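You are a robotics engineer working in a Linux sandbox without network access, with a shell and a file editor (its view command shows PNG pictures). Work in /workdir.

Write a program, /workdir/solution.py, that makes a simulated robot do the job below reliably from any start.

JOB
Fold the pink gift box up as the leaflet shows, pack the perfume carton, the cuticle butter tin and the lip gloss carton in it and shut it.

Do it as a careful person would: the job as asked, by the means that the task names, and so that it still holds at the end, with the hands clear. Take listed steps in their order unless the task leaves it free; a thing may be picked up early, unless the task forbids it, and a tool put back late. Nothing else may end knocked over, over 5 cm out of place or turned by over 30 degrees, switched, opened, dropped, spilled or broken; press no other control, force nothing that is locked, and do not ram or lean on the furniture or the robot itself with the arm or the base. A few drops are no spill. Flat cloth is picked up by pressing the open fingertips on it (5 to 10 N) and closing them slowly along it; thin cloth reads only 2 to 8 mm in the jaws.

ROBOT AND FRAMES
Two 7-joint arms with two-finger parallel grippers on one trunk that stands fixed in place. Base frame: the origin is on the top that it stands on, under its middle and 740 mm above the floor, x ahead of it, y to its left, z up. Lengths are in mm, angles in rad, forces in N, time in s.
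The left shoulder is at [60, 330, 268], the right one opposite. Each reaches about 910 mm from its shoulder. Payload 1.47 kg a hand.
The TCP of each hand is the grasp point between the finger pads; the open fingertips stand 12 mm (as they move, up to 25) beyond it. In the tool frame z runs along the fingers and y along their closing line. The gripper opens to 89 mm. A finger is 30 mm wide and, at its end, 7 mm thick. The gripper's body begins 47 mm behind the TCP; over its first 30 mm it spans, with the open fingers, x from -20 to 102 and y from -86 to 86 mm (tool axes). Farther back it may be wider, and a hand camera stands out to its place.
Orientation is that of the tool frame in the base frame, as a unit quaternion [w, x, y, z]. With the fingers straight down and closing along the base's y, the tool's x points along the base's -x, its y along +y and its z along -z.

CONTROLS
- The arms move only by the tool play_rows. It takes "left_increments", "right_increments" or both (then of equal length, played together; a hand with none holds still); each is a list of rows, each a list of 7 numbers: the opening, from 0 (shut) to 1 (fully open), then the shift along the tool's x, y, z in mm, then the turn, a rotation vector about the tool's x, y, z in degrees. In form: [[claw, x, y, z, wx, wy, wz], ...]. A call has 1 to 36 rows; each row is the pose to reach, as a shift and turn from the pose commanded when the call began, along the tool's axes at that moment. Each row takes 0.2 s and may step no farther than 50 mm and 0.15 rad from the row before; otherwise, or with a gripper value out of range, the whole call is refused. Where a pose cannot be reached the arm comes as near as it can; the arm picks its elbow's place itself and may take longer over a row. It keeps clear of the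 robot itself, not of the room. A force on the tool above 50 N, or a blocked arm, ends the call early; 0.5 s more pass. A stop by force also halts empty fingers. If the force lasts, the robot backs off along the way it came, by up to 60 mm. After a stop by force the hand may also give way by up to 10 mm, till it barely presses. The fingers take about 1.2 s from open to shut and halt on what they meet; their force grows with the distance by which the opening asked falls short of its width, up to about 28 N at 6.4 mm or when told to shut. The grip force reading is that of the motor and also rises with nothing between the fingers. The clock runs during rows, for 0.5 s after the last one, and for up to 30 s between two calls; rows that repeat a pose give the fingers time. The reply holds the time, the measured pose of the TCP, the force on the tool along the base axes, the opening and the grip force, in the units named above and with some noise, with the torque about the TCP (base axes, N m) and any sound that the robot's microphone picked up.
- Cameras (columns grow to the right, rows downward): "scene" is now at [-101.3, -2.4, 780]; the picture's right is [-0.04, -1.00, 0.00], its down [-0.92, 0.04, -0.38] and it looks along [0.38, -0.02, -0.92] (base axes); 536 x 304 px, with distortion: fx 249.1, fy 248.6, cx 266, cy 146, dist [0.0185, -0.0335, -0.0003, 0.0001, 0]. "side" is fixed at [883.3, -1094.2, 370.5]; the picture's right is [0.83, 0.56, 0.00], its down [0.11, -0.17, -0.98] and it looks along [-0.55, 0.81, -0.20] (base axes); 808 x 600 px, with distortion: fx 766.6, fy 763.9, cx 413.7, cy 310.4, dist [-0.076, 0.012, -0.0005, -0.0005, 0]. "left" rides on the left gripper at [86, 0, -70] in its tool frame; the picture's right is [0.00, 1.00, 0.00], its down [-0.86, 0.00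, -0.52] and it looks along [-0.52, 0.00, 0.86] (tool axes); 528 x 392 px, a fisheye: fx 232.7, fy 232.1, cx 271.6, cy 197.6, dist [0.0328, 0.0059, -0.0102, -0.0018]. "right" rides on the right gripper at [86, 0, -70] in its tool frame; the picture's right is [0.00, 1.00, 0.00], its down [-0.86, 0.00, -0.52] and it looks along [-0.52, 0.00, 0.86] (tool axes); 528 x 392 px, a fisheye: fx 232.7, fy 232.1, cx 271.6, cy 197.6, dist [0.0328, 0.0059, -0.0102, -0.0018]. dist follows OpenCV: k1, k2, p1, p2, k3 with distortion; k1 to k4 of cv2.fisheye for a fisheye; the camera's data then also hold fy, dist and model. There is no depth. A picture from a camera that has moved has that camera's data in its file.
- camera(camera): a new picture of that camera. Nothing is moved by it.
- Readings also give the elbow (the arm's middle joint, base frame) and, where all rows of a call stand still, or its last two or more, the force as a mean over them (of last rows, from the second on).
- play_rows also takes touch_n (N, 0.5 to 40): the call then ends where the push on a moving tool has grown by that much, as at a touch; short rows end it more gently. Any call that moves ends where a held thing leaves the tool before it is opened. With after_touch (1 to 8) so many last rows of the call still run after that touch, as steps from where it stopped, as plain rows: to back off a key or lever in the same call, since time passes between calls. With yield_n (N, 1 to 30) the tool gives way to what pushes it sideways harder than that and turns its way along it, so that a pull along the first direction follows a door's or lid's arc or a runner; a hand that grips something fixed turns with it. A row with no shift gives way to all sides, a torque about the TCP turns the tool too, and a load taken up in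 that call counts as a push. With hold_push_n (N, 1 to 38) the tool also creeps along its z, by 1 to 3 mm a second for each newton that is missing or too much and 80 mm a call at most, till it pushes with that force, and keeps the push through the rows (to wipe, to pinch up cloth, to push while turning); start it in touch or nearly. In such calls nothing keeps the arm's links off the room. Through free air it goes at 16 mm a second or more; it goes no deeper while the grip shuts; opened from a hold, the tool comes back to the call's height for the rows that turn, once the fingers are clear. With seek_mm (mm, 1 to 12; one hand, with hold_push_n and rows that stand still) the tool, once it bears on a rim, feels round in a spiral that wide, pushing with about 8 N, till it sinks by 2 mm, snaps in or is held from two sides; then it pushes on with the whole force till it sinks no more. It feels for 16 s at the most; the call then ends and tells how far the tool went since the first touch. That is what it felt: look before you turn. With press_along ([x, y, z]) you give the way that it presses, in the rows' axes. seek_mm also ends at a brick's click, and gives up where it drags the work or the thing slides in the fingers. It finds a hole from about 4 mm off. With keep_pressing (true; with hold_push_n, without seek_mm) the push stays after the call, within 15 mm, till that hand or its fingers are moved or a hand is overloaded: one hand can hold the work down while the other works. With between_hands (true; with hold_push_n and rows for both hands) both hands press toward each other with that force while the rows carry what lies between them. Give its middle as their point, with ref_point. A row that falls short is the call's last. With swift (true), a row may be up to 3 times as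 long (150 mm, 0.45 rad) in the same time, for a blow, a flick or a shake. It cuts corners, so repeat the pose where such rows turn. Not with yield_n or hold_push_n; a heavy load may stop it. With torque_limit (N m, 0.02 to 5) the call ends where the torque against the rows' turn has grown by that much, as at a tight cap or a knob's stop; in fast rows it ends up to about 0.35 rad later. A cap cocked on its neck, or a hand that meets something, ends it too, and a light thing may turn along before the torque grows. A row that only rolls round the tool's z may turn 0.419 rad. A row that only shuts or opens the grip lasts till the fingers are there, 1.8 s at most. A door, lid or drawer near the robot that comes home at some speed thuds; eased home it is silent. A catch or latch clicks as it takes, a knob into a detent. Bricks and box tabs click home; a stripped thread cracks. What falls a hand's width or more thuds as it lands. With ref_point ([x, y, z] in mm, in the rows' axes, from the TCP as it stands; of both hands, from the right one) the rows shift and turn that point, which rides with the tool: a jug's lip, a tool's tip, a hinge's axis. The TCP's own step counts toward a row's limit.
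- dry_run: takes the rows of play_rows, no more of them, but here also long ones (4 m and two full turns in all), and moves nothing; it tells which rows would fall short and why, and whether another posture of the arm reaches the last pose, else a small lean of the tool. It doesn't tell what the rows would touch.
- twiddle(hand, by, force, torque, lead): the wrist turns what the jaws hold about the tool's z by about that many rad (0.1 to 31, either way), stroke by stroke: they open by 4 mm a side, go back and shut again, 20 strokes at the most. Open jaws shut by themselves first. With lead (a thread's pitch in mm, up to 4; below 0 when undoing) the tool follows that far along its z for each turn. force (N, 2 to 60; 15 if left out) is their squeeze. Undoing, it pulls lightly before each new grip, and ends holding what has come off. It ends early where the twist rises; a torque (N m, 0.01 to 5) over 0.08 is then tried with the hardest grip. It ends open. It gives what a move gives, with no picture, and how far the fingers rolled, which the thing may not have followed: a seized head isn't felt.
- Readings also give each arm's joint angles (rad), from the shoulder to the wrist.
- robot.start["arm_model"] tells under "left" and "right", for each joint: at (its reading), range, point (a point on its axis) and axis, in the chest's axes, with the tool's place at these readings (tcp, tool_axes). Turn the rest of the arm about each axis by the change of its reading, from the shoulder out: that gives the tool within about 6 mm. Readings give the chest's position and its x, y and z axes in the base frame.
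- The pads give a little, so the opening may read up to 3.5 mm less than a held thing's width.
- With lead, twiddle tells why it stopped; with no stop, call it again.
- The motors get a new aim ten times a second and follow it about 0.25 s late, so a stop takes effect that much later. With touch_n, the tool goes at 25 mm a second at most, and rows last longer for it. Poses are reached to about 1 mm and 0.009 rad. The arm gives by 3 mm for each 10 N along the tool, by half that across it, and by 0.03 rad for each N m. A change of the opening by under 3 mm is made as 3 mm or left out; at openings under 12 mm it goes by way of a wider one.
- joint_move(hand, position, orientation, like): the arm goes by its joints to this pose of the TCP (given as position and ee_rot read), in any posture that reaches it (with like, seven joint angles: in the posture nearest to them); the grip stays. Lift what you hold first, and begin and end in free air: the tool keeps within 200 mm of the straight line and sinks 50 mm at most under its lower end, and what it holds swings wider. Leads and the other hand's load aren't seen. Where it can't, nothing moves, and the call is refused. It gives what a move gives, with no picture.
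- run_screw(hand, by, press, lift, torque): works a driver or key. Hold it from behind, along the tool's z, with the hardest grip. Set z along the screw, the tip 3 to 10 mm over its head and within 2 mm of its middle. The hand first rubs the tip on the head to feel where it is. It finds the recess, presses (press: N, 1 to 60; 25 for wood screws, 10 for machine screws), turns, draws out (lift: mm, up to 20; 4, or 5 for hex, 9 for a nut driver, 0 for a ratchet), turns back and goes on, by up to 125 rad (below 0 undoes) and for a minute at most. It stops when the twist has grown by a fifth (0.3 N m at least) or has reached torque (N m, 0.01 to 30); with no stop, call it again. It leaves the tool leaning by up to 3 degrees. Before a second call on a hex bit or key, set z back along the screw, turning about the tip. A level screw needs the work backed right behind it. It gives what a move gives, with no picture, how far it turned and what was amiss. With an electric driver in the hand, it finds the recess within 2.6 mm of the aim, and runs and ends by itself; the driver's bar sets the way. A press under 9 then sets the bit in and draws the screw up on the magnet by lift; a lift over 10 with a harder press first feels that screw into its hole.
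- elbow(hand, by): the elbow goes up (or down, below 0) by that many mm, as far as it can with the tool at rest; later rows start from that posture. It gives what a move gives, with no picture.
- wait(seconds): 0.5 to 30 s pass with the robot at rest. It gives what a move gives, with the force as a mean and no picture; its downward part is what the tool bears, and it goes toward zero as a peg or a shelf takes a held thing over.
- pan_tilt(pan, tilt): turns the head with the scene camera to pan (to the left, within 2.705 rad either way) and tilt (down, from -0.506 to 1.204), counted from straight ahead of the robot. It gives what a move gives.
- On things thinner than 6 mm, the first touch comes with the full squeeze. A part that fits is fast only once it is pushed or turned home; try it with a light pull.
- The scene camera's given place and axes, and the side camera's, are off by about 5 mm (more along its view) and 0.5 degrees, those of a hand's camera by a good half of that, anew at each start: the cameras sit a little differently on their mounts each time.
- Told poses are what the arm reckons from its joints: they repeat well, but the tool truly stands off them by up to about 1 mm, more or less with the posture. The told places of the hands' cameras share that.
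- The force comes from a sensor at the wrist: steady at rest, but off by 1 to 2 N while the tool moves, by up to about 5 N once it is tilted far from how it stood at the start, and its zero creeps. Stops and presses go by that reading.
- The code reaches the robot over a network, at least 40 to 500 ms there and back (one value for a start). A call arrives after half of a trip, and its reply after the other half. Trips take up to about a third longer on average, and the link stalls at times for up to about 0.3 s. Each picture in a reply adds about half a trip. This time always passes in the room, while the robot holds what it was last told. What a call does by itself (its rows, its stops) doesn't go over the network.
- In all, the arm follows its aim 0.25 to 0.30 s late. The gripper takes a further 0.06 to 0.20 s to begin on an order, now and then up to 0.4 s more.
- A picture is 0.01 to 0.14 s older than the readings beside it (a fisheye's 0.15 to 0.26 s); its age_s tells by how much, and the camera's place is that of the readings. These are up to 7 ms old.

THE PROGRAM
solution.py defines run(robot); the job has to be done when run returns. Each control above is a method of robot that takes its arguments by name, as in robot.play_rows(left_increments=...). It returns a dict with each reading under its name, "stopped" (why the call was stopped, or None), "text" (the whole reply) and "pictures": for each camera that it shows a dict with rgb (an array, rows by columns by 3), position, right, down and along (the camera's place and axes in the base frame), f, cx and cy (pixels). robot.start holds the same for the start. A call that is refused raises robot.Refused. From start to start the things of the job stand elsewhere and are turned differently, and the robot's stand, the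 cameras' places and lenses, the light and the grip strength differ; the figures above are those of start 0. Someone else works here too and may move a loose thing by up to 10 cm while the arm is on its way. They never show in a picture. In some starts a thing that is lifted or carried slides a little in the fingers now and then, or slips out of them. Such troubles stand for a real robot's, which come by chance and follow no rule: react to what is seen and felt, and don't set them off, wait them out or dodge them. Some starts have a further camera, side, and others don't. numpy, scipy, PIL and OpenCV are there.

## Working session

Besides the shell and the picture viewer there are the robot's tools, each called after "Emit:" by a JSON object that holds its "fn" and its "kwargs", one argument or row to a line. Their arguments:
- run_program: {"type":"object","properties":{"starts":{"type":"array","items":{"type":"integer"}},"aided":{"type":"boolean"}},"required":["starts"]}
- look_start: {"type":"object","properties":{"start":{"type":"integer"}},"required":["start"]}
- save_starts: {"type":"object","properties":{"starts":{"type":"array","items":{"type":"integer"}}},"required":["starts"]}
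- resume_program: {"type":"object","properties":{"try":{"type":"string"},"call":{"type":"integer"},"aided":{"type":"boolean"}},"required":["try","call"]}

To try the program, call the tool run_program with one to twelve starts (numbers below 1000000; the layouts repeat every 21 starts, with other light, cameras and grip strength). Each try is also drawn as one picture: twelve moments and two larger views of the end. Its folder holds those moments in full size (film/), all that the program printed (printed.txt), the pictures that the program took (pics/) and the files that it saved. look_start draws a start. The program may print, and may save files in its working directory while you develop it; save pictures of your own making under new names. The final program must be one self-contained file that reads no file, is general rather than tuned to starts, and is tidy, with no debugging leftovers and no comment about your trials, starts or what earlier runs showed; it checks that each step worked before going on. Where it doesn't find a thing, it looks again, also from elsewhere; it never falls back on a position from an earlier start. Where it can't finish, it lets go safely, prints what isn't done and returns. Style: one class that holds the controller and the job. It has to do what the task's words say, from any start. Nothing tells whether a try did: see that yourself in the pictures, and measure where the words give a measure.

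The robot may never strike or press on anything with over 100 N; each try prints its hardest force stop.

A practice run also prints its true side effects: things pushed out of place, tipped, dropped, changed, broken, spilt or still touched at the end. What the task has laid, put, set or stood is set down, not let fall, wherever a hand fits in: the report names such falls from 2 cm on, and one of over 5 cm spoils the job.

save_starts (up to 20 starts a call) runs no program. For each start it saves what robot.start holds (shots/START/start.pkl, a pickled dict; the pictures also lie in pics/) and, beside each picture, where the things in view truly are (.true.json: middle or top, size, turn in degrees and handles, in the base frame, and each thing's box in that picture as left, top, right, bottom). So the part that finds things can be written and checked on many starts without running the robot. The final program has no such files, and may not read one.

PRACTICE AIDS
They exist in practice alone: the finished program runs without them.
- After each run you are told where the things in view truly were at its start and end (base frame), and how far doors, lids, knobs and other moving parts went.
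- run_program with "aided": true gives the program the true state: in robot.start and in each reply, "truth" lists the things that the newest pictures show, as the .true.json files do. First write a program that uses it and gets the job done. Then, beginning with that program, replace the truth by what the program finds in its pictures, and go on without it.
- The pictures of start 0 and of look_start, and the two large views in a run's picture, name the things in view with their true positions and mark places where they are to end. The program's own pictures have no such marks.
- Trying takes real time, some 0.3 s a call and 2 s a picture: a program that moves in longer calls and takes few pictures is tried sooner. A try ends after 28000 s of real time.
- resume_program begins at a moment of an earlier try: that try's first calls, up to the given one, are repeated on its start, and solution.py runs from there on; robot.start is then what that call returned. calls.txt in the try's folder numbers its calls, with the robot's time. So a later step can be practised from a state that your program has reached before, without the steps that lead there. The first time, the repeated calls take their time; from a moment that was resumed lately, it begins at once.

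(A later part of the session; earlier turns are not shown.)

Emit:
{"fn": "run_program", "kwargs": {
  "starts": [64,67,69,74,77,78,80,82,83,66,75],
  "aided": true
}}

```text
start 64: the program ran to its end; ended at 1904 s after 785 calls; force stops 0; side effects: none; picture: runs/083_start64/film.png
truly, at the start (base frame, mm): pink gift box middle [188.0, -153.0, 2.0], turned 104.0 degrees; perfume carton middle [236.0, 231.0, 13.0], turned -160.0 degrees; pink gift box inside top [184.0, -154.0, 3.0], turned 104.0 degrees; cuticle butter tin middle [209.0, 306.0, 13.0], turned -160.0 degrees; lip gloss carton middle [261.0, 166.0, 13.0], turned -160.0 degrees; pink gift box front wall middle [270.0, -132.0, 2.0], turned to 0.0 degrees (shut 90.0, open 0.0); present tray middle [233.0, 241.0, 5.0], turned -160.0 degrees; pink gift box right front ear middle [241.0, -22.0, 2.0], turned to -0.0 degrees (shut 90.0, open 0.0); pink gift box left front ear middle [297.0, -242.0, 2.0], turned to -0.0 degrees (shut 90.0, open 0.0); pink gift box right outer wall middle [157.0, -31.0, 2.0], turned to -0.0 degrees (shut 90.0, open 0.0); pink gift box left outer wall middle [218.0, -274.0, 2.0], turned to -0.0 degrees (shut 90.0, open 0.0); pink gift box right wall top middle [148.0, 2.0, 2.0], turned to 0.0 degrees (shut 90.0, open 0.0); pink gift box left wall top middle [227.0, -308.0, 2.0], turned to 0.0 degrees (shut 90.0, open 0.0); pink gift box right inner wall middle [140.0, 36.0, 2.0], turned to 0.0 degrees (shut 90.0, open 0.0); pink gift box left inner wall middle [235.0, -341.0, 2.0], turned to 0.0 degrees (shut 90.0, open 0.0); pink gift box back wall middle [105.0, -174.0, 2.0], turned to -0.0 degrees (shut 90.0, open 0.0)
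truly, at the end (base frame, mm): pink gift box middle [282.0, -179.0, 2.0], turned 91.0 degrees; perfume carton middle [272.0, -228.0, 12.0], turned 180.0 degrees; pink gift box inside top [278.0, -179.0, 3.0], turned 91.0 degrees; cuticle butter tin middle [257.0, -176.0, 12.0], turned -144.0 degrees; lip gloss carton middle [277.0, -122.0, 12.0], turned 180.0 degrees; pink gift box right wall top middle [281.0, -88.0, 64.0], turned to 91.1 degrees (shut 90.0, open 0.0); pink gift box right back ear middle [251.0, -89.0, 31.0], turned to 89.5 degrees (shut 90.0, open 0.0); pink gift box right lid wing middle [280.0, -97.0, 39.0], turned to 90.5 degrees (shut 90.0, open 0.0); pink gift box right outer wall middle [281.0, -85.0, 33.0], turned to 89.6 degrees (shut 90.0, open 0.0); pink gift box right inner wall middle [281.0, -92.0, 33.0], turned to 88.3 degrees (shut 90.0, open 0.0); pink gift box right front ear middle [311.0, -88.0, 32.0], turned to 89.5 degrees (shut 90.0, open 0.0); pink gift box lid middle [281.0, -179.0, 62.0], turned to 91.2 degrees (shut 90.0, open 0.0); pink gift box back wall middle [228.0, -179.0, 33.0], turned to 91.2 degrees (shut 90.0, open 0.0); pink gift box tuck flap middle [333.0, -178.0, 32.0], turned to 88.4 degrees (shut 90.0, open 0.0); pink gift box front wall middle [336.0, -178.0, 33.0], turned to 89.2 degrees (shut 90.0, open 0.0); pink gift box left wall top middle [283.0, -269.0, 64.0], turned to 91.9 degrees (shut 90.0, open 0.0)
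truly, parts that move: pink gift box front wall turns from 90 (shut) to 0 (open) degrees: 0 at the start, 0 to 141.1 on the way, 89.2 at the end; pink gift box right front ear turns from 90 (shut) to 0 (open) degrees: -0 at the start, -12.8 to 139.8 on the way, 89.5 at the end; pink gift box left front ear turns from 90 (shut) to 0 (open) degrees: -0 at the start, -12.8 to 139.8 on the way, 89.5 at the end; pink gift box right outer wall turns from 90 (shut) to 0 (open) degrees: -0 at the start, -0 to 90.4 on the way, 89.6 at the end; pink gift box left outer wall turns from 90 (shut) to 0 (open) degrees: -0 at the start, -0 to 90.4 on the way, 89.6 at the end; pink gift box right wall top turns from 90 (shut) to 0 (open) degrees: 0 at the start, -1.8 to 96.5 on the way, 91.1 at the end; pink gift box left wall top turns from 90 (shut) to 0 (open) degrees: 0 at the start, -1 to 98 on the way, 91.9 at the end; pink gift box right inner wall turns from 90 (shut) to 0 (open) degrees: 0 at the start, 0 to 108.1 on the way, 88.3 at the end

start 67: the program ran to its end; ended at 1203 s after 375 calls; force stops 0; side effects: none; picture: runs/083_start67/film.png
truly, at the start (base frame, mm): pink gift box middle [102.0, -144.0, 2.0], turned -83.0 degrees; perfume carton middle [203.0, -553.0, 13.0], turned 113.0 degrees; pink gift box inside top [106.0, -143.0, 3.0], turned -83.0 degrees; cuticle butter tin middle [276.0, -521.0, 13.0], turned 113.0 degrees; lip gloss carton middle [138.0, -581.0, 13.0], turned 113.0 degrees; gift box leaflet middle [493.0, -145.0, 133.0], turned -82.0 degrees; pink gift box tuck flap middle [350.0, -114.0, 2.0], turned to -0.0 degrees (shut 90.0, open 0.0); present tray middle [212.0, -549.0, 5.0], turned 113.0 degrees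; pink gift box left lid wing middle [258.0, -19.0, 2.0], turned to 0.0 degrees (shut 90.0, open 0.0); pink gift box lid middle [270.0, -124.0, 2.0], turned to -0.0 degrees (shut 90.0, open 0.0); pink gift box right lid wing middle [283.0, -228.0, 2.0], turned to 0.0 degrees (shut 90.0, open 0.0); pink gift box left back ear middle [172.0, -21.0, 2.0], turned to 0.0 degrees (shut 90.0, open 0.0); pink gift box back wall middle [187.0, -134.0, 2.0], turned to -0.0 degrees (shut 90.0, open 0.0); pink gift box right inner wall middle [125.0, -336.0, 2.0], turned to 0.0 degrees (shut 90.0, open 0.0); pink gift box right wall top middle [121.0, -302.0, 2.0], turned to 0.0 degrees (shut 90.0, open 0.0); pink gift box right back ear middle [199.0, -247.0, 2.0], turned to 0.0 degrees (shut 90.0, open 0.0)
truly, at the end (base frame, mm): pink gift box middle [298.0, -155.0, 2.0], turned 91.0 degrees; perfume carton middle [203.0, -553.0, 13.0], turned 113.0 degrees; pink gift box inside top [294.0, -155.0, 3.0], turned 91.0 degrees; cuticle butter tin middle [276.0, -521.0, 13.0], turned 113.0 degrees; lip gloss carton middle [138.0, -581.0, 13.0], turned 113.0 degrees; pink gift box back wall middle [212.0, -156.0, 2.0], turned to 0.1 degrees (shut 90.0, open 0.0); pink gift box front wall middle [356.0, -154.0, 32.0], turned to 82.2 degrees (shut 90.0, open 0.0); pink gift box lid middle [129.0, -157.0, 2.0], turned to -0.1 degrees (shut 90.0, open 0.0); pink gift box left back ear middle [215.0, -269.0, 2.0], turned to 1.2 degrees (shut 90.0, open 0.0); pink gift box right back ear middle [213.0, -42.0, 2.0], turned to 0.3 degrees (shut 90.0, open 0.0); pink gift box left front ear middle [358.0, -268.0, 31.0], turned to -0.7 degrees (shut 90.0, open 0.0); pink gift box right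 front ear middle [355.0, -40.0, 31.0], turned to -0.7 degrees (shut 90.0, open 0.0); pink gift box left outer wall middle [299.0, -280.0, 2.0], turned to -0.0 degrees (shut 90.0, open 0.0); pink gift box left lid wing middle [130.0, -262.0, 2.0], turned to 1.1 degrees (shut 90.0, open 0.0); pink gift box right outer wall middle [297.0, -30.0, 2.0], turned to 0.0 degrees (shut 90.0, open 0.0); pink gift box right lid wing middle [127.0, -51.0, 2.0], turned to 0.1 degrees (shut 90.0, open 0.0)
truly, parts that move: pink gift box tuck flap turns from 90 (shut) to 0 (open) degrees: -0 at the start, -0 to 49.1 on the way, 25 at the end; pink gift box left lid wing turns from 90 (shut) to 0 (open) degrees: 0 at the start, 0 to 1.2 on the way, 1.1 at the end; pink gift box lid turns from 90 (shut) to 0 (open) degrees: -0 at the start, -0.2 to 0.1 on the way, -0.1 at the end; pink gift box right lid wing turns from 90 (shut) to 0 (open) degrees: 0 at the start, 0 to 0.3 on the way, 0.1 at the end; pink gift box left back ear turns from 90 (shut) to 0 (open) degrees: 0 at the start, -0.1 to 1.3 on the way, 1.2 at the end; pink gift box back wall turns from 90 (shut) to 0 (open) degrees: -0 at the start, -0.1 to 0.1 on the way, 0.1 at the end; pink gift box right inner wall turns from 90 (shut) to 0 (open) degrees: 0 at the start, 0 to 1.1 on the way, 0.4 at the end; pink gift box right wall top turns from 90 (shut) to 0 (open) degrees: 0 at the start, -0.6 to 0 on the way, -0.3 at the end

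start 69: the program ran to its end; ended at 1928 s after 772 calls; force stops 0; side effects: none; picture: runs/083_start69/film.png
truly, at the start (base frame, mm): pink gift box middle [144.0, -140.0, 2.0], turned 71.0 degrees; perfume carton middle [428.0, 42.0, 13.0], turned 142.0 degrees; pink gift box inside top [140.0, -139.0, 3.0], turned 71.0 degrees; cuticle butter tin middle [477.0, 106.0, 13.0], turned 142.0 degrees; lip gloss carton middle [386.0, -13.0, 13.0], turned 142.0 degrees; present tray middle [434.0, 50.0, 5.0], turned 142.0 degrees; pink gift box right inner wall middle [208.0, 43.0, 2.0], turned to 0.0 degrees (shut 90.0, open 0.0); pink gift box right front ear middle [261.0, -61.0, 2.0], turned to -0.0 degrees (shut 90.0, open 0.0); pink gift box right wall top middle [197.0, 10.0, 2.0], turned to 0.0 degrees (shut 90.0, open 0.0); pink gift box front wall middle [224.0, -169.0, 2.0], turned to 0.0 degrees (shut 90.0, open 0.0); pink gift box left front ear middle [185.0, -276.0, 2.0], turned to -0.0 degrees (shut 90.0, open 0.0); pink gift box right outer wall middle [185.0, -22.0, 2.0], turned to -0.0 degrees (shut 90.0, open 0.0); pink gift box left outer wall middle [102.0, -258.0, 2.0], turned to -0.0 degrees (shut 90.0, open 0.0); pink gift box right back ear middle [102.0, -5.0, 2.0], turned to 0.0 degrees (shut 90.0, open 0.0); pink gift box left wall top middle [90.0, -291.0, 2.0], turned to 0.0 degrees (shut 90.0, open 0.0)
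truly, at the end (base frame, mm): pink gift box middle [257.0, -104.0, 2.0], turned -30.0 degrees; perfume carton middle [214.0, -66.0, 12.0], turned 60.0 degrees; pink gift box inside top [259.0, -101.0, 3.0], turned -30.0 degrees; cuticle butter tin middle [270.0, -85.0, 12.0], turned 177.0 degrees; lip gloss carton middle [305.0, -127.0, 12.0], turned 59.0 degrees; pink gift box tuck flap middle [289.0, -49.0, 175.0], turned to 85.3 degrees (shut 90.0, open 0.0); pink gift box lid middle [294.0, -42.0, 114.0], turned to -18.5 degrees (shut 90.0, open 0.0); pink gift box left lid wing middle [203.0, 11.0, 114.0], turned to 0.3 degrees (shut 90.0, open 0.0); pink gift box left wall top middle [179.0, -59.0, 64.0], turned to 92.0 degrees (shut 90.0, open 0.0); pink gift box right lid wing middle [353.0, -102.0, 122.0], turned to 90.4 degrees (shut 90.0, open 0.0); pink gift box front wall middle [230.0, -151.0, 33.0], turned to 90.1 degrees (shut 90.0, open 0.0); pink gift box left front ear middle [164.0, -85.0, 32.0], turned to 89.5 degrees (shut 90.0, open 0.0); pink gift box left inner wall middle [183.0, -61.0, 33.0], turned to 87.3 degrees (shut 90.0, open 0.0); pink gift box left outer wall middle [177.0, -57.0, 33.0], turned to 89.6 degrees (shut 90.0, open 0.0); pink gift box right wall top middle [335.0, -150.0, 64.0], turned to 94.2 degrees (shut 90.0, open 0.0); pink gift box left back ear middle [195.0, -32.0, 32.0], turned to 89.5 degrees (shut 90.0, open 0.0)
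truly, parts that move: pink gift box right inner wall turns from 90 (shut) to 0 (open) degrees: 0 at the start, 0 to 109.7 on the way, 85.1 at the end; pink gift box right front ear turns from 90 (shut) to 0 (open) degrees: -0 at the start, -9 to 141 on the way, 89.5 at the end; pink gift box right wall top turns from 90 (shut) to 0 (open) degrees: 0 at the start, 0 to 98 on the way, 94.2 at the end; pink gift box front wall turns from 90 (shut) to 0 (open) degrees: 0 at the start, 0 to 139.3 on the way, 90.1 at the end; pink gift box left front ear turns from 90 (shut) to 0 (open) degrees: -0 at the start, -9 to 138.6 on the way, 89.5 at the end; pink gift box right outer wall turns from 90 (shut) to 0 (open) degrees: -0 at the start, -0 to 90.4 on the way, 89.6 at the end; pink gift box left outer wall turns from 90 (shut) to 0 (open) degrees: -0 at the start, -0.1 to 90.4 on the way, 89.6 at the end; pink gift box right back ear turns from 90 (shut) to 0 (open) degrees: 0 at the start, -1.1 to 138.9 on the way, 89.5 at the end

start 74: the program ran to its end; ended at 239 s after 89 calls; force stops 0; side effects: none; picture: runs/083_start74/film.png
truly, at the start (base frame, mm): pink gift box middle [103.0, -153.0, 2.0], turned -92.0 degrees; perfume carton middle [155.0, -503.0, 13.0], turned 95.0 degrees; pink gift box inside top [107.0, -153.0, 3.0], turned -92.0 degrees; cuticle butter tin middle [235.0, -496.0, 13.0], turned 95.0 degrees; lip gloss carton middle [85.0, -510.0, 13.0], turned 95.0 degrees; gift box leaflet middle [486.0, -153.0, 133.0], turned -90.0 degrees; present tray middle [165.0, -502.0, 5.0], turned 95.0 degrees; pink gift box tuck flap middle [352.0, -162.0, 2.0], turned to -0.0 degrees (shut 90.0, open 0.0); pink gift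 box left lid wing middle [276.0, -54.0, 2.0], turned to 0.0 degrees (shut 90.0, open 0.0); pink gift box lid middle [272.0, -159.0, 2.0], turned to -0.0 degrees (shut 90.0, open 0.0); pink gift box left back ear middle [191.0, -42.0, 2.0], turned to 0.0 degrees (shut 90.0, open 0.0); pink gift box right inner wall middle [95.0, -347.0, 2.0], turned to 0.0 degrees (shut 90.0, open 0.0); pink gift box back wall middle [188.0, -156.0, 2.0], turned to -0.0 degrees (shut 90.0, open 0.0); pink gift box right lid wing middle [268.0, -264.0, 2.0], turned to 0.0 degrees (shut 90.0, open 0.0); pink gift box right wall top middle [97.0, -312.0, 2.0], turned to 0.0 degrees (shut 90.0, open 0.0); pink gift box right outer wall middle [98.0, -277.0, 2.0], turned to -0.0 degrees (shut 90.0, open 0.0)
truly, at the end (base frame, mm): pink gift box middle [150.0, 147.0, 2.0], turned 145.0 degrees; perfume carton middle [155.0, -503.0, 13.0], turned 95.0 degrees; pink gift box inside top [147.0, 144.0, 3.0], turned 145.0 degrees; cuticle butter tin middle [235.0, -496.0, 13.0], turned 95.0 degrees; lip gloss carton middle [85.0, -510.0, 13.0], turned 95.0 degrees; pink gift box left back ear middle [194.0, 13.0, 2.0], turned to 0.0 degrees (shut 90.0, open 0.0); pink gift box left outer wall middle [252.0, 75.0, 2.0], turned to -0.0 degrees (shut 90.0, open 0.0); pink gift box left wall top middle [280.0, 55.0, 2.0], turned to 0.1 degrees (shut 90.0, open 0.0); pink gift box left inner wall middle [308.0, 35.0, 2.0], turned to 0.0 degrees (shut 90.0, open 0.0); pink gift box back wall middle [100.0, 78.0, 2.0], turned to -0.0 degrees (shut 90.0, open 0.0); pink gift box left lid wing middle [137.0, -52.0, 2.0], turned to 0.1 degrees (shut 90.0, open 0.0); pink gift box left front ear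 middle [291.0, 150.0, 2.0], turned to 0.1 degrees (shut 90.0, open 0.0); pink gift box lid middle [51.0, 9.0, 2.0], turned to 0.0 degrees (shut 90.0, open 0.0); pink gift box front wall middle [199.0, 217.0, 2.0], turned to 0.1 degrees (shut 90.0, open 0.0); pink gift box right back ear middle [8.0, 145.0, 2.0], turned to 0.0 degrees (shut 90.0, open 0.0); pink gift box tuck flap middle [5.0, -56.0, 2.0], turned to 0.1 degrees (shut 90.0, open 0.0)
truly, parts that move: pink gift box tuck flap turns from 90 (shut) to 0 (open) degrees: -0 at the start, -0 to 0.1 on the way, 0.1 at the end; pink gift box left lid wing turns from 90 (shut) to 0 (open) degrees: 0 at the start, 0 to 0.1 on the way, 0.1 at the end; pink gift box lid turns from 90 (shut) to 0 (open) degrees: -0 at the start, -0 to -0 on the way, 0 at the end; pink gift box left back ear turns from 90 (shut) to 0 (open) degrees: 0 at the start, 0 to 0 on the way, 0 at the end; pink gift box right inner wall turns from 90 (shut) to 0 (open) degrees: 0 at the start, 0 to 0 on the way, 0 at the end; pink gift box back wall turns from 90 (shut) to 0 (open) degrees: -0 at the start, -0 to -0 on the way, -0 at the end; pink gift box right lid wing turns from 90 (shut) to 0 (open) degrees: 0 at the start, 0 to 0 on the way, 0 at the end; pink gift box right wall top turns from 90 (shut) to 0 (open) degrees: 0 at the start, 0 to 0 on the way, 0 at the end

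start 77: the program ran to its end; ended at 2185 s after 905 calls; force stops 0; side effects: none; picture: runs/083_start77/film.png
truly, at the start (base frame, mm): pink gift box middle [113.0, -123.0, 2.0], turned -86.0 degrees; perfume carton middle [233.0, -525.0, 13.0], turned -132.0 degrees; pink gift box inside top [117.0, -123.0, 3.0], turned -86.0 degrees; cuticle butter tin middle [173.0, -471.0, 13.0], turned -132.0 degrees; lip gloss carton middle [285.0, -572.0, 13.0], turned -132.0 degrees; gift box leaflet middle [491.0, -157.0, 133.0], turned -86.0 degrees; pink gift box tuck flap middle [362.0, -106.0, 2.0], turned to -0.0 degrees (shut 90.0, open 0.0); pink gift box left lid wing middle [274.0, -6.0, 2.0], turned to 0.0 degrees (shut 90.0, open 0.0); pink gift box lid middle [282.0, -111.0, 2.0], turned to -0.0 degrees (shut 90.0, open 0.0); pink gift box right lid wing middle [289.0, -216.0, 2.0], turned to 0.0 degrees (shut 90.0, open 0.0); pink gift box left back ear middle [188.0, -4.0, 2.0], turned to 0.0 degrees (shut 90.0, open 0.0); pink gift box back wall middle [198.0, -117.0, 2.0], turned to -0.0 degrees (shut 90.0, open 0.0); present tray middle [225.0, -518.0, 5.0], turned -132.0 degrees; pink gift box right back ear middle [205.0, -231.0, 2.0], turned to 0.0 degrees (shut 90.0, open 0.0); pink gift box left outer wall middle [104.0, 1.0, 2.0], turned to -0.0 degrees (shut 90.0, open 0.0); pink gift box left wall top middle [101.0, 36.0, 2.0], turned to 0.0 degrees (shut 90.0, open 0.0)
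truly, at the end (base frame, mm): pink gift box middle [283.0, -177.0, 2.0], turned 75.0 degrees; perfume carton middle [263.0, -225.0, 12.0], turned 166.0 degrees; pink gift box inside top [279.0, -176.0, 3.0], turned 75.0 degrees; cuticle butter tin middle [262.0, -170.0, 12.0], turned -59.0 degrees; lip gloss carton middle [291.0, -127.0, 12.0], turned 165.0 degrees; pink gift box lid middle [282.0, -177.0, 62.0], turned to 91.2 degrees (shut 90.0, open 0.0); pink gift box front wall middle [335.0, -191.0, 33.0], turned to 89.2 degrees (shut 90.0, open 0.0); pink gift box tuck flap middle [332.0, -190.0, 32.0], turned to 88.4 degrees (shut 90.0, open 0.0); pink gift box left wall top middle [260.0, -265.0, 64.0], turned to 92.1 degrees (shut 90.0, open 0.0); pink gift box right wall top middle [305.0, -90.0, 65.0], turned to 89.1 degrees (shut 90.0, open 0.0); pink gift box left lid wing middle [261.0, -257.0, 39.0], turned to 89.0 degrees (shut 90.0, open 0.0); pink gift box right lid wing middle [302.0, -98.0, 39.0], turned to 90.2 degrees (shut 90.0, open 0.0); pink gift box back wall middle [231.0, -164.0, 33.0], turned to 91.2 degrees (shut 90.0, open 0.0); pink gift box left front ear middle [290.0, -272.0, 32.0], turned to 89.5 degrees (shut 90.0, open 0.0); pink gift box right front ear middle [335.0, -98.0, 32.0], turned to 89.5 degrees (shut 90.0, open 0.0); pink gift box left inner wall middle [261.0, -261.0, 33.0], turned to 87.2 degrees (shut 90.0, open 0.0)
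truly, parts that move: pink gift box tuck flap turns from 90 (shut) to 0 (open) degrees: -0 at the start, -0 to 137.1 on the way, 88.4 at the end; pink gift box left lid wing turns from 90 (shut) to 0 (open) degrees: 0 at the start, 0 to 147.7 on the way, 89 at the end; pink gift box lid turns from 90 (shut) to 0 (open) degrees: -0 at the start, -35.4 to 91.3 on the way, 91.2 at the end; pink gift box right lid wing turns from 90 (shut) to 0 (open) degrees: 0 at the start, 0 to 153.9 on the way, 90.2 at the end; pink gift box left back ear turns from 90 (shut) to 0 (open) degrees: 0 at the start, -7.6 to 139.8 on the way, 89.5 at the end; pink gift box back wall turns from 90 (shut) to 0 (open) degrees: -0 at the start, -0 to 139.8 on the way, 91.2 at the end; pink gift box right back ear turns from 90 (shut) to 0 (open) degrees: 0 at the start, -1 to 134.5 on the way, 89.5 at the end; pink gift box left outer wall turns from 90 (shut) to 0 (open) degrees: -0 at the start, -0 to 90.4 on the way, 89.6 at the end

start 78: the program ran to its end; ended at 1881 s after 776 calls; force stops 0; side effects: none; picture: runs/083_start78/film.png
truly, at the start (base frame, mm): pink gift box middle [209.0, -132.0, 2.0], turned 101.0 degrees; perfume carton middle [111.0, 189.0, 13.0], turned 90.0 degrees; pink gift box inside top [205.0, -133.0, 3.0], turned 101.0 degrees; cuticle butter tin middle [191.0, 188.0, 13.0], turned 90.0 degrees; lip gloss carton middle [41.0, 189.0, 13.0], turned 90.0 degrees; pink gift box front wall middle [292.0, -115.0, 2.0], turned to 0.0 degrees (shut 90.0, open 0.0); pink gift box left front ear middle [314.0, -227.0, 2.0], turned to -0.0 degrees (shut 90.0, open 0.0); pink gift box right front ear middle [269.0, -4.0, 2.0],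 turned to -0.0 degrees (shut 90.0, open 0.0); pink gift box left outer wall middle [234.0, -255.0, 2.0], turned to -0.0 degrees (shut 90.0, open 0.0); pink gift box left wall top middle [240.0, -289.0, 2.0], turned to 0.0 degrees (shut 90.0, open 0.0); pink gift box left inner wall middle [247.0, -322.0, 2.0], turned to 0.0 degrees (shut 90.0, open 0.0); pink gift box right outer wall middle [184.0, -10.0, 2.0], turned to -0.0 degrees (shut 90.0, open 0.0); pink gift box right wall top middle [177.0, 25.0, 2.0], turned to 0.0 degrees (shut 90.0, open 0.0); pink gift box left back ear middle [149.0, -260.0, 2.0], turned to 0.0 degrees (shut 90.0, open 0.0); pink gift box back wall middle [125.0, -149.0, 2.0], turned to -0.0 degrees (shut 90.0, open 0.0); pink gift box right inner wall middle [170.0, 58.0, 2.0], turned to 0.0 degrees (shut 90.0, open 0.0)
truly, at the end (base frame, mm): pink gift box middle [300.0, -177.0, 2.0], turned 90.0 degrees; perfume carton middle [288.0, -236.0, 12.0], turned -179.0 degrees; pink gift box inside top [296.0, -178.0, 3.0], turned 90.0 degrees; cuticle butter tin middle [279.0, -177.0, 12.0], turned 136.0 degrees; lip gloss carton middle [298.0, -126.0, 12.0], turned -179.0 degrees; pink gift box right wall top middle [300.0, -87.0, 64.0], turned to 94.3 degrees (shut 90.0, open 0.0); pink gift box right back ear middle [271.0, -88.0, 31.0], turned to 89.5 degrees (shut 90.0, open 0.0); pink gift box back wall middle [247.0, -178.0, 33.0], turned to 91.2 degrees (shut 90.0, open 0.0); pink gift box lid middle [300.0, -178.0, 62.0], turned to 91.2 degrees (shut 90.0, open 0.0); pink gift box right lid wing middle [299.0, -95.0, 39.0], turned to 89.4 degrees (shut 90.0, open 0.0); pink gift box right inner wall middle [300.0, -91.0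, 33.0], turned to 85.1 degrees (shut 90.0, open 0.0); pink gift box right outer wall middle [300.0, -84.0, 33.0], turned to 89.6 degrees (shut 90.0, open 0.0); pink gift box right front ear middle [331.0, -87.0, 32.0], turned to 89.5 degrees (shut 90.0, open 0.0); pink gift box left wall top middle [301.0, -268.0, 64.0], turned to 92.1 degrees (shut 90.0, open 0.0); pink gift box left back ear middle [271.0, -268.0, 31.0], turned to 89.5 degrees (shut 90.0, open 0.0); pink gift box tuck flap middle [352.0, -177.0, 32.0], turned to 88.4 degrees (shut 90.0, open 0.0)
truly, parts that move: pink gift box front wall turns from 90 (shut) to 0 (open) degrees: 0 at the start, 0 to 140.8 on the way, 89.2 at the end; pink gift box left front ear turns from 90 (shut) to 0 (open) degrees: -0 at the start, -12.1 to 136.4 on the way, 89.5 at the end; pink gift box right front ear turns from 90 (shut) to 0 (open) degrees: -0 at the start, -12.1 to 141.1 on the way, 89.5 at the end; pink gift box left outer wall turns from 90 (shut) to 0 (open) degrees: -0 at the start, -0 to 90.4 on the way, 89.6 at the end; pink gift box left wall top turns from 90 (shut) to 0 (open) degrees: 0 at the start, -1.9 to 96 on the way, 92.1 at the end; pink gift box left inner wall turns from 90 (shut) to 0 (open) degrees: 0 at the start, 0 to 109.6 on the way, 87.3 at the end; pink gift box right outer wall turns from 90 (shut) to 0 (open) degrees: -0 at the start, -0 to 90.4 on the way, 89.6 at the end; pink gift box right wall top turns from 90 (shut) to 0 (open) degrees: 0 at the start, 0 to 97.9 on the way, 94.3 at the end

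start 80: the program ran to its end; ended at 1992 s after 852 calls; force stops 0; side effects: none; picture: runs/083_start80/film.png
truly, at the start (base frame, mm): pink gift box middle [142.0, 83.0, 2.0], turned 111.0 degrees; perfume carton middle [75.0, 504.0, 13.0], turned 83.0 degrees; pink gift box inside top [138.0, 82.0, 3.0], turned 111.0 degrees; cuticle butter tin middle [154.0, 495.0, 13.0], turned 83.0 degrees; lip gloss carton middle [6.0, 513.0, 13.0], turned 83.0 degrees; present tray middle [85.0, 503.0, 5.0], turned 83.0 degrees; pink gift box left front ear middle [261.0, 7.0, 2.0], turned to -0.0 degrees (shut 90.0, open 0.0); pink gift box front wall middle [221.0, 114.0, 2.0], turned to 0.0 degrees (shut 90.0, open 0.0); pink gift box left outer wall middle [186.0, -34.0, 2.0], turned to -0.0 degrees (shut 90.0, open 0.0); pink gift box left wall top middle [198.0, -66.0, 2.0], turned to 0.0 degrees (shut 90.0, open 0.0); pink gift box left inner wall middle [211.0, -98.0, 2.0], turned to 0.0 degrees (shut 90.0, open 0.0); pink gift box right front ear middle [180.0, 220.0, 2.0], turned to -0.0 degrees (shut 90.0, open 0.0); pink gift box right inner wall middle [73.0, 265.0, 2.0], turned to 0.0 degrees (shut 90.0, open 0.0)
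truly, at the end (base frame, mm): pink gift box middle [178.0, 61.0, 2.0], turned -150.0 degrees; perfume carton middle [234.0, 83.0, 12.0], turned 121.0 degrees; pink gift box inside top [180.0, 58.0, 3.0], turned -150.0 degrees; cuticle butter tin middle [187.0, 44.0, 12.0], turned -173.0 degrees; pink gift box left wall top middle [256.0, 106.0, 65.0], turned to 90.3 degrees (shut 90.0, open 0.0); pink gift box lid middle [178.0, 61.0, 63.0], turned to 90.4 degrees (shut 90.0, open 0.0); pink gift box right wall top middle [100.0, 16.0, 64.0], turned to 94.0 degrees (shut 90.0, open 0.0); pink gift box left back ear middle [271.0, 81.0, 31.0], turned to 89.5 degrees (shut 90.0, open 0.0); pink gift box left lid wing middle [250.0, 102.0, 40.0], turned to 89.4 degrees (shut 90.0, open 0.0); pink gift box left outer wall middle [259.0, 108.0, 33.0], turned to 89.6 degrees (shut 90.0, open 0.0); pink gift box left inner wall middle [253.0, 105.0, 34.0], turned to 89.0 degrees (shut 90.0, open 0.0); pink gift box tuck flap middle [152.0, 106.0, 34.0], turned to 89.2 degrees (shut 90.0, open 0.0); pink gift box right inner wall middle [103.0, 18.0, 33.0], turned to 85.3 degrees (shut 90.0, open 0.0); pink gift box front wall middle [151.0, 108.0, 33.0], turned to 89.3 degrees (shut 90.0, open 0.0); pink gift box right front ear middle [85.0, 43.0, 32.0], turned to 89.5 degrees (shut 90.0, open 0.0); pink gift box right outer wall middle [97.0, 15.0, 33.0], turned to 89.6 degrees (shut 90.0, open 0.0)
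truly, parts that move: pink gift box left front ear turns from 90 (shut) to 0 (open) degrees: -0 at the start, -13.5 to 137.2 on the way, 89.5 at the end; pink gift box front wall turns from 90 (shut) to 0 (open) degrees: 0 at the start, 0 to 141.4 on the way, 89.3 at the end; pink gift box left outer wall turns from 90 (shut) to 0 (open) degrees: -0 at the start, -0 to 90.4 on the way, 89.6 at the end; pink gift box left wall top turns from 90 (shut) to 0 (open) degrees: 0 at the start, -0.1 to 98 on the way, 90.3 at the end; pink gift box left inner wall turns from 90 (shut) to 0 (open) degrees: 0 at the start, 0 to 108.7 on the way, 89 at the end; pink gift box right front ear turns from 90 (shut) to 0 (open) degrees: -0 at the start, -13.5 to 138.3 on the way, 89.5 at the end; pink gift box right inner wall turns from 90 (shut) to 0 (open) degrees: 0 at the start, 0 to 109.4 on the way, 85.3 at the end; pink gift box back wall turns from 90 (shut) to 0 (open) degrees: -0 at the start, -0.1 to 140.6 on the way, 91.1 at the end

start 82: the program ran to its end; ended at 2408 s after 1007 calls; force stops 0; side effects: none; picture: runs/083_start82/film.png
truly, at the start (base frame, mm): pink gift box middle [112.0, -170.0, 2.0], turned -91.0 degrees; perfume carton middle [110.0, -569.0, 13.0], turned -149.0 degrees; pink gift box inside top [116.0, -170.0, 3.0], turned -91.0 degrees; cuticle butter tin middle [69.0, -500.0, 13.0], turned -149.0 degrees; lip gloss carton middle [146.0, -629.0, 13.0], turned -149.0 degrees; gift box leaflet middle [487.0, -161.0, 133.0], turned -92.0 degrees; present tray middle [105.0, -560.0, 5.0], turned -149.0 degrees; pink gift box left lid wing middle [283.0, -68.0, 2.0], turned to 0.0 degrees (shut 90.0, open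 0.0); pink gift box tuck flap middle [361.0, -175.0, 2.0], turned to -0.0 degrees (shut 90.0, open 0.0); pink gift box lid middle [281.0, -173.0, 2.0], turned to -0.0 degrees (shut 90.0, open 0.0); pink gift box left back ear middle [198.0, -58.0, 2.0], turned to 0.0 degrees (shut 90.0, open 0.0); pink gift box right inner wall middle [108.0, -364.0, 2.0], turned to 0.0 degrees (shut 90.0, open 0.0); pink gift box right wall top middle [109.0, -330.0, 2.0], turned to 0.0 degrees (shut 90.0, open 0.0); pink gift box back wall middle [197.0, -172.0, 2.0], turned to -0.0 degrees (shut 90.0, open 0.0); pink gift box right lid wing middle [279.0, -278.0, 2.0], turned to 0.0 degrees (shut 90.0, open 0.0)
truly, at the end (base frame, mm): pink gift box middle [280.0, -480.0, 2.0], turned 75.0 degrees; perfume carton middle [285.0, -424.0, 12.0], turned -16.0 degrees; pink gift box inside top [276.0, -479.0, 3.0], turned 75.0 degrees; cuticle butter tin middle [257.0, -477.0, 12.0], turned -103.0 degrees; lip gloss carton middle [262.0, -531.0, 12.0], turned 167.0 degrees; pink gift box left wall top middle [258.0, -567.0, 64.0], turned to 92.3 degrees (shut 90.0, open 0.0); pink gift box lid middle [280.0, -479.0, 62.0], turned to 91.2 degrees (shut 90.0, open 0.0); pink gift box left lid wing middle [258.0, -559.0, 39.0], turned to 89.0 degrees (shut 90.0, open 0.0); pink gift box left inner wall middle [258.0, -563.0, 33.0], turned to 87.1 degrees (shut 90.0, open 0.0); pink gift box left outer wall middle [257.0, -570.0, 33.0], turned to 89.6 degrees (shut 90.0, open 0.0); pink gift box left back ear middle [229.0, -559.0, 31.0], turned to 89.5 degrees (shut 90.0, open 0.0); pink gift box left front ear middle [287.0, -574.0, 32.0], turned to 89.5 degrees (shut 90.0, open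 0.0); pink gift box back wall middle [229.0, -466.0, 33.0], turned to 91.2 degrees (shut 90.0, open 0.0); pink gift box tuck flap middle [330.0, -492.0, 32.0], turned to 88.4 degrees (shut 90.0, open 0.0); pink gift box front wall middle [333.0, -493.0, 33.0], turned to 89.2 degrees (shut 90.0, open 0.0); pink gift box right wall top middle [303.0, -392.0, 65.0], turned to 90.5 degrees (shut 90.0, open 0.0)
truly, parts that move: pink gift box left lid wing turns from 90 (shut) to 0 (open) degrees: 0 at the start, -0.1 to 150.6 on the way, 89 at the end; pink gift box tuck flap turns from 90 (shut) to 0 (open) degrees: -0 at the start, -0 to 143.9 on the way, 88.4 at the end; pink gift box lid turns from 90 (shut) to 0 (open) degrees: -0 at the start, -35.2 to 91.3 on the way, 91.2 at the end; pink gift box left back ear turns from 90 (shut) to 0 (open) degrees: 0 at the start, -8.3 to 140.7 on the way, 89.5 at the end; pink gift box right inner wall turns from 90 (shut) to 0 (open) degrees: 0 at the start, 0 to 108.2 on the way, 88.9 at the end; pink gift box right wall top turns from 90 (shut) to 0 (open) degrees: 0 at the start, 0 to 97.1 on the way, 90.5 at the end; pink gift box back wall turns from 90 (shut) to 0 (open) degrees: -0 at the start, -0.1 to 140.2 on the way, 91.2 at the end; pink gift box right lid wing turns from 90 (shut) to 0 (open) degrees: 0 at the start, 0 to 154.3 on the way, 90.4 at the end

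start 83: the program ran to its end; ended at 2055 s after 859 calls; force stops 0; side effects: none; picture: runs/083_start83/film.png
truly, at the start (base frame, mm): pink gift box middle [157.0, 148.0, 2.0], turned 106.0 degrees; perfume carton middle [94.0, 492.0, 13.0], turned -85.0 degrees; pink gift box inside top [153.0, 147.0, 3.0], turned 106.0 degrees; cuticle butter tin middle [14.0, 484.0, 13.0], turned -85.0 degrees; lip gloss carton middle [163.0, 498.0, 13.0], turned -85.0 degrees; present tray middle [84.0, 491.0, 5.0], turned -85.0 degrees; pink gift box left front ear middle [269.0, 62.0, 2.0], turned to -0.0 degrees (shut 90.0, open 0.0); pink gift box left inner wall middle [210.0, -38.0, 2.0], turned to 0.0 degrees (shut 90.0, open 0.0); pink gift box left wall top middle [200.0, -5.0, 2.0], turned to 0.0 degrees (shut 90.0, open 0.0); pink gift box front wall middle [239.0, 172.0, 2.0], turned to 0.0 degrees (shut 90.0, open 0.0); pink gift box left outer wall middle [191.0, 28.0, 2.0], turned to -0.0 degrees (shut 90.0, open 0.0); pink gift box right inner wall middle [104.0, 335.0, 2.0], turned to 0.0 degrees (shut 90.0, open 0.0); pink gift box right wall top middle [114.0, 302.0, 2.0], turned to 0.0 degrees (shut 90.0, open 0.0)
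truly, at the end (base frame, mm): pink gift box middle [175.0, 61.0, 2.0], turned -150.0 degrees; perfume carton middle [224.0, 81.0, 12.0], turned -60.0 degrees; pink gift box inside top [177.0, 58.0, 3.0], turned -150.0 degrees; cuticle butter tin middle [186.0, 40.0, 12.0], turned -12.0 degrees; lip gloss carton middle [132.0, 32.0, 12.0], turned -62.0 degrees; pink gift box left wall top middle [254.0, 107.0, 64.0], turned to 91.8 degrees (shut 90.0, open 0.0); pink gift box left back ear middle [268.0, 81.0, 31.0], turned to 89.5 degrees (shut 90.0, open 0.0); pink gift box back wall middle [202.0, 15.0, 33.0], turned to 91.1 degrees (shut 90.0, open 0.0); pink gift box lid middle [176.0, 61.0, 63.0], turned to 90.8 degrees (shut 90.0, open 0.0); pink gift box left lid wing middle [247.0, 102.0, 40.0], turned to 89.0 degrees (shut 90.0, open 0.0); pink gift box left inner wall middle [250.0, 105.0, 33.0], turned to 87.6 degrees (shut 90.0, open 0.0); pink gift box left outer wall middle [256.0, 108.0, 33.0], turned to 89.6 degrees (shut 90.0, open 0.0); pink gift box left front ear middle [238.0, 133.0, 32.0], turned to 89.5 degrees (shut 90.0, open 0.0); pink gift box right wall top middle [97.0, 16.0, 64.0], turned to 93.5 degrees (shut 90.0, open 0.0); pink gift box right back ear middle [112.0, -9.0, 31.0], turned to 89.5 degrees (shut 90.0, open 0.0); pink gift box right lid wing middle [105.0, 19.0, 40.0], turned to 89.0 degrees (shut 90.0, open 0.0)
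truly, parts that move: pink gift box left front ear turns from 90 (shut) to 0 (open) degrees: -0 at the start, -11.3 to 138.7 on the way, 89.5 at the end; pink gift box left inner wall turns from 90 (shut) to 0 (open) degrees: 0 at the start, 0 to 109 on the way, 87.6 at the end; pink gift box left wall top turns from 90 (shut) to 0 (open) degrees: 0 at the start, 0 to 96 on the way, 91.8 at the end; pink gift box front wall turns from 90 (shut) to 0 (open) degrees: 0 at the start, 0 to 140.4 on the way, 89.3 at the end; pink gift box left outer wall turns from 90 (shut) to 0 (open) degrees: -0 at the start, -0 to 90.4 on the way, 89.6 at the end; pink gift box right inner wall turns from 90 (shut) to 0 (open) degrees: 0 at the start, 0 to 107.9 on the way, 85.8 at the end; pink gift box right wall top turns from 90 (shut) to 0 (open) degrees: 0 at the start, -1 to 98.3 on the way, 93.5 at the end; pink gift box back wall turns from 90 (shut) to 0 (open) degrees: -0 at the start, -0.1 to 139.9 on the way, 91.1 at the end

start 66: the program ran to its end; ended at 1297 s after 457 calls; force stops 0; side effects: none; picture: runs/083_start66/film.png
truly, at the start (base frame, mm): pink gift box middle [98.0, -140.0, 2.0], turned -87.0 degrees; perfume carton middle [205.0, -554.0, 13.0], turned 116.0 degrees; pink gift box inside top [102.0, -140.0, 3.0], turned -87.0 degrees; cuticle butter tin middle [277.0, -519.0, 13.0], turned 116.0 degrees; lip gloss carton middle [142.0, -585.0, 13.0], turned 116.0 degrees; gift box leaflet middle [482.0, -169.0, 133.0], turned -89.0 degrees; pink gift box tuck flap middle [347.0, -126.0, 2.0], turned to -0.0 degrees (shut 90.0, open 0.0); pink gift box left lid wing middle [262.0, -26.0, 2.0], turned to 0.0 degrees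 (shut 90.0, open 0.0); pink gift box lid middle [267.0, -131.0, 2.0], turned to -0.0 degrees (shut 90.0, open 0.0); present tray middle [214.0, -550.0, 5.0], turned 116.0 degrees; pink gift box right lid wing middle [273.0, -236.0, 2.0], turned to 0.0 degrees (shut 90.0, open 0.0); pink gift box left back ear middle [176.0, -22.0, 2.0], turned to 0.0 degrees (shut 90.0, open 0.0); pink gift box back wall middle [184.0, -136.0, 2.0], turned to -0.0 degrees (shut 90.0, open 0.0); pink gift box right back ear middle [188.0, -249.0, 2.0], turned to 0.0 degrees (shut 90.0, open 0.0); pink gift box right inner wall middle [109.0, -334.0, 2.0], turned to 0.0 degrees (shut 90.0, open 0.0); pink gift box left outer wall middle [91.0, -15.0, 2.0], turned to -0.0 degrees (shut 90.0, open 0.0)
truly, at the end (base frame, mm): pink gift box middle [134.0, -55.0, 2.0], turned -150.0 degrees; perfume carton middle [205.0, -554.0, 13.0], turned 116.0 degrees; pink gift box inside top [136.0, -59.0, 3.0], turned -150.0 degrees; cuticle butter tin middle [277.0, -519.0, 13.0], turned 116.0 degrees; lip gloss carton middle [142.0, -585.0, 13.0], turned 116.0 degrees; pink gift box left front ear middle [203.0, 52.0, 31.0], turned to -0.8 degrees (shut 90.0, open 0.0); pink gift box left wall top middle [272.0, 26.0, 2.0], turned to -0.1 degrees (shut 90.0, open 0.0); pink gift box left inner wall middle [302.0, 43.0, 2.0], turned to 0.1 degrees (shut 90.0, open 0.0); pink gift box left outer wall middle [242.0, 8.0, 2.0], turned to 0.1 degrees (shut 90.0, open 0.0); pink gift box front wall middle [105.0, -6.0, 33.0], turned to 83.7 degrees (shut 90.0, open 0.0); pink gift box left back ear middle [275.0, -70.0, 2.0], turned to 1.0 degrees (shut 90.0, open 0.0); pink gift box back wall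 middle [178.0, -129.0, 2.0], turned to 0.0 degrees (shut 90.0, open 0.0); pink gift box left lid wing middle [311.0, -148.0, 2.0], turned to 0.4 degrees (shut 90.0, open 0.0); pink gift box right front ear middle [7.0, -63.0, 32.0], turned to -0.8 degrees (shut 90.0, open 0.0); gift box leaflet middle [482.0, -169.0, 133.0], turned -89.0 degrees; pink gift box lid middle [220.0, -201.0, 2.0], turned to 0.4 degrees (shut 90.0, open 0.0)
truly, parts that move: pink gift box tuck flap turns from 90 (shut) to 0 (open) degrees: -0 at the start, -0 to 50.3 on the way, 25.7 at the end; pink gift box left lid wing turns from 90 (shut) to 0 (open) degrees: 0 at the start, 0 to 0.5 on the way, 0.4 at the end; pink gift box lid turns from 90 (shut) to 0 (open) degrees: -0 at the start, -0.1 to 0.4 on the way, 0.4 at the end; pink gift box right lid wing turns from 90 (shut) to 0 (open) degrees: 0 at the start, -0.9 to 0.4 on the way, -0.9 at the end; pink gift box left back ear turns from 90 (shut) to 0 (open) degrees: 0 at the start, -0.1 to 1.3 on the way, 1 at the end; pink gift box back wall turns from 90 (shut) to 0 (open) degrees: -0 at the start, -0.1 to 0.4 on the way, 0 at the end; pink gift box right back ear turns from 90 (shut) to 0 (open) degrees: 0 at the start, 0 to 0.3 on the way, 0.2 at the end; pink gift box right inner wall turns from 90 (shut) to 0 (open) degrees: 0 at the start, 0 to 0.2 on the way, 0 at the end

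start 75: the program ran to its end; ended at 2241 s after 890 calls; force stops 0; side effects: none; picture: runs/083_start75/film.png
truly, at the start (base frame, mm): pink gift box middle [119.0, -155.0, 2.0], turned -71.0 degrees; perfume carton middle [104.0, -551.0, 13.0], turned 28.0 degrees; pink gift box inside top [123.0, -153.0, 3.0], turned -71.0 degrees; cuticle butter tin middle [141.0, -622.0, 13.0], turned 28.0 degrees; lip gloss carton middle [71.0, -489.0, 13.0], turned 28.0 degrees; pink gift box tuck flap middle [355.0, -73.0, 2.0], turned to -0.0 degrees (shut 90.0, open 0.0); gift box leaflet middle [460.0, -269.0, 133.0], turned -107.0 degrees; pink gift box lid middle [280.0, -99.0, 2.0], turned to -0.0 degrees (shut 90.0, open 0.0); pink gift box left lid wing middle [245.0, 0.0, 2.0], turned to 0.0 degrees (shut 90.0, open 0.0); present tray middle [108.0, -560.0, 5.0], turned 28.0 degrees; pink gift box right lid wing middle [314.0, -198.0, 2.0], turned to 0.0 degrees (shut 90.0, open 0.0); pink gift box back wall middle [200.0, -126.0, 2.0], turned to -0.0 degrees (shut 90.0, open 0.0); pink gift box left back ear middle [162.0, -19.0, 2.0], turned to 0.0 degrees (shut 90.0, open 0.0); pink gift box right back ear middle [236.0, -234.0, 2.0], turned to 0.0 degrees (shut 90.0, open 0.0); pink gift box left outer wall middle [78.0, -36.0, 2.0], turned to -0.0 degrees (shut 90.0, open 0.0); pink gift box right outer wall middle [160.0, -273.0, 2.0], turned to -0.0 degrees (shut 90.0, open 0.0)
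truly, at the end (base frame, mm): pink gift box middle [419.0, 40.0, 2.0], turned -180.0 degrees; perfume carton middle [473.0, 33.0, 12.0], turned -89.0 degrees; pink gift box inside top [419.0, 36.0, 3.0], turned -180.0 degrees; cuticle butter tin middle [414.0, 18.0, 12.0], turned 118.0 degrees; lip gloss carton middle [365.0, 37.0, 12.0], turned -94.0 degrees; pink gift box right wall top middle [329.0, 40.0, 64.0], turned to 93.4 degrees (shut 90.0, open 0.0); pink gift box back wall middle [420.0, -13.0, 33.0], turned to 91.2 degrees (shut 90.0, open 0.0); pink gift box lid middle [419.0, 40.0, 62.0], turned to 91.2 degrees (shut 90.0, open 0.0); pink gift box right lid wing middle [337.0, 39.0, 39.0], turned to 89.0 degrees (shut 90.0, open 0.0); pink gift box right inner wall middle [333.0, 40.0, 33.0], turned to 85.9 degrees (shut 90.0, open 0.0); pink gift box right outer wall middle [326.0, 40.0, 33.0], turned to 89.6 degrees (shut 90.0, open 0.0); gift box leaflet middle [460.0, -269.0, 133.0], turned -108.0 degrees; pink gift box left wall top middle [509.0, 41.0, 64.0], turned to 91.9 degrees (shut 90.0, open 0.0); pink gift box left back ear middle [510.0, 11.0, 31.0], turned to 89.5 degrees (shut 90.0, open 0.0); pink gift box left lid wing middle [502.0, 40.0, 39.0], turned to 89.0 degrees (shut 90.0, open 0.0); pink gift box tuck flap middle [419.0, 92.0, 32.0], turned to 88.4 degrees (shut 90.0, open 0.0)
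truly, parts that move: pink gift box tuck flap turns from 90 (shut) to 0 (open) degrees: -0 at the start, -0 to 138.2 on the way, 88.4 at the end; pink gift box lid turns from 90 (shut) to 0 (open) degrees: -0 at the start, -35.2 to 91.3 on the way, 91.2 at the end; pink gift box left lid wing turns from 90 (shut) to 0 (open) degrees: 0 at the start, 0 to 149.4 on the way, 89 at the end; pink gift box right lid wing turns from 90 (shut) to 0 (open) degrees: 0 at the start, 0 to 149.8 on the way, 89 at the end; pink gift box back wall turns from 90 (shut) to 0 (open) degrees: -0 at the start, -0.1 to 140.1 on the way, 91.2 at the end; pink gift box left back ear turns from 90 (shut) to 0 (open) degrees: 0 at the start, -8.2 to 137.4 on the way, 89.5 at the end; pink gift box right back ear turns from 90 (shut) to 0 (open) degrees: 0 at the start, -1 to 137.9 on the way, 89.5 at the end; pink gift box left outer wall turns from 90 (shut) to 0 (open) degrees: -0 at the start, -0 to 90.4 on the way, 89.6 at the end
```

```bash
cd /workdir && cat sm.py && for s in 67 69 74 66; do echo == $s; grep -E "PRINT|CRASH" runs/083_start$s/full.txt | cut -c1-200; done; for s in 64 77 78 80 82 83 75; do echo == $s; grep -E "PRINT|CRASH" runs/083_start$s/full.txt | cut -c1-200; done
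```

```text
"""sm.py RUN [from to]: compact story of a run"""
import sys,re
a,b=(int(sys.argv[2]),int(sys.argv[3])) if len(sys.argv)>3 else (0,99999)
out=[]; last=None
for l in open(f'/workdir/runs/{sys.argv[1]}/full.txt'):
    m=re.match(r'#(\d+) \[(\d+)/(\d+)\](\*?) (.*)',l.rstrip())
    if not m: continue
    n,t,c,loud,x=m.groups(); n=int(n); last=(n,t,c)
    if not a<=n<=b: continue
    if x.startswith('STEP'): out.append(f'\n#{n} {x[5:]}:')
    elif x.startswith('PRINT'): out.append(f'<{n} '+re.sub(r'Trying again to [^:]*: |; the commanded pose.*','',x[6:])[:110]+'>')
    elif x.startswith('CRASH'): out.append(x[-400:])
    elif x.startswith('drag'): out.append('t' if not x.endswith(' 0') else 'd')
    elif x.startswith('carry'): out.append('c')
    elif re.match(r'[\d.]+ (left|right) \[',x): s=x.split(); out.append(s[0]+s[1][0])
    elif 'heard' in x or 'leant' in x: out.append(x.strip()[2:40])
s=' '.join(out); s=re.sub(r'(?:[\d.]+[lr] ([dt]) )',r'\1',s)
print(sys.argv[1],'calls/wall/cpu',last,s)
== 67
#368 [1624/122]* PRINT Trying again to fold the back wall up: stopped in row 13 (left hand): the arm was blocked (forearm on something outside); the commanded pose is now the measured one
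#373 [1640/126]* PRINT Trying again to fold the back wall up: stopped in row 3 (left hand): the arm was blocked (forearm on something outside); the commanded pose is now the measured one
#375 [1646/127]* PRINT Stopped: could not fold the back wall up. Not done: fold the box up, pack the presents, shut the box.
== 69
#742 [2672/159]* PRINT Trying again to fold a wing of the lid: the box is not where it was
#747 [2685/162]* PRINT Trying again to fold a wing of the lid: the box is not where it was
#752 [2698/166]* PRINT Trying again to fold a wing of the lid: the box is not where it was
#762 [2722/170]* PRINT Trying again to fold a wing of the lid: the box is not where it was
#768 [2736/174]* PRINT Trying again to fold a wing of the lid: the box is not where it was
#771 [2741/175]* PRINT Stopped: could not fold a wing of the lid. Not done: shut the box.
== 74
#77 [233/23]* PRINT Trying again to fold the front wall up: the left arm cannot make room
#80 [249/31]* PRINT Trying again to fold the front wall up: the left arm cannot make room
#82 [267/38]* PRINT Trying again to fold the front wall up: the left arm cannot make room
#84 [285/46]* PRINT Trying again to fold the front wall up: the left arm cannot make room
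#86 [306/53]* PRINT Trying again to fold the front wall up: the left arm cannot make room
#88 [326/54]* PRINT Stopped: could not fold the front wall up. Not done: fold the box up, pack the presents, shut the box.
== 66
#456 [1905/159]* PRINT Stopped: could not fold the back wall up. Not done: fold the box up, pack the presents, shut the box.
== 64
#785 [2846/158]* PRINT The box is folded, packed and shut.
== 77
#905 [3020/194]* PRINT The box is folded, packed and shut.
== 78
#776 [2811/161]* PRINT The box is folded, packed and shut.
== 80
#852 [2803/169]* PRINT The box is folded, packed and shut.
== 82
#731 [2493/152]* PRINT Trying again to pack the perfume carton: the box is not where it was
#1007 [3219/201]* PRINT The box is folded, packed and shut.
== 83
#859 [2866/174]* PRINT The box is folded, packed and shut.
== 75
#290 [1251/88]* PRINT Trying again to turn a front ear in: the left arm cannot make room
#496 [2009/138]* PRINT Trying again to bend a side flap: the left arm cannot make room
#690 [2631/175]* PRINT Trying again to fold the tuck flap: there is no free way for the left hand
#890 [3222/214]* PRINT The box is folded, packed and shut.
```

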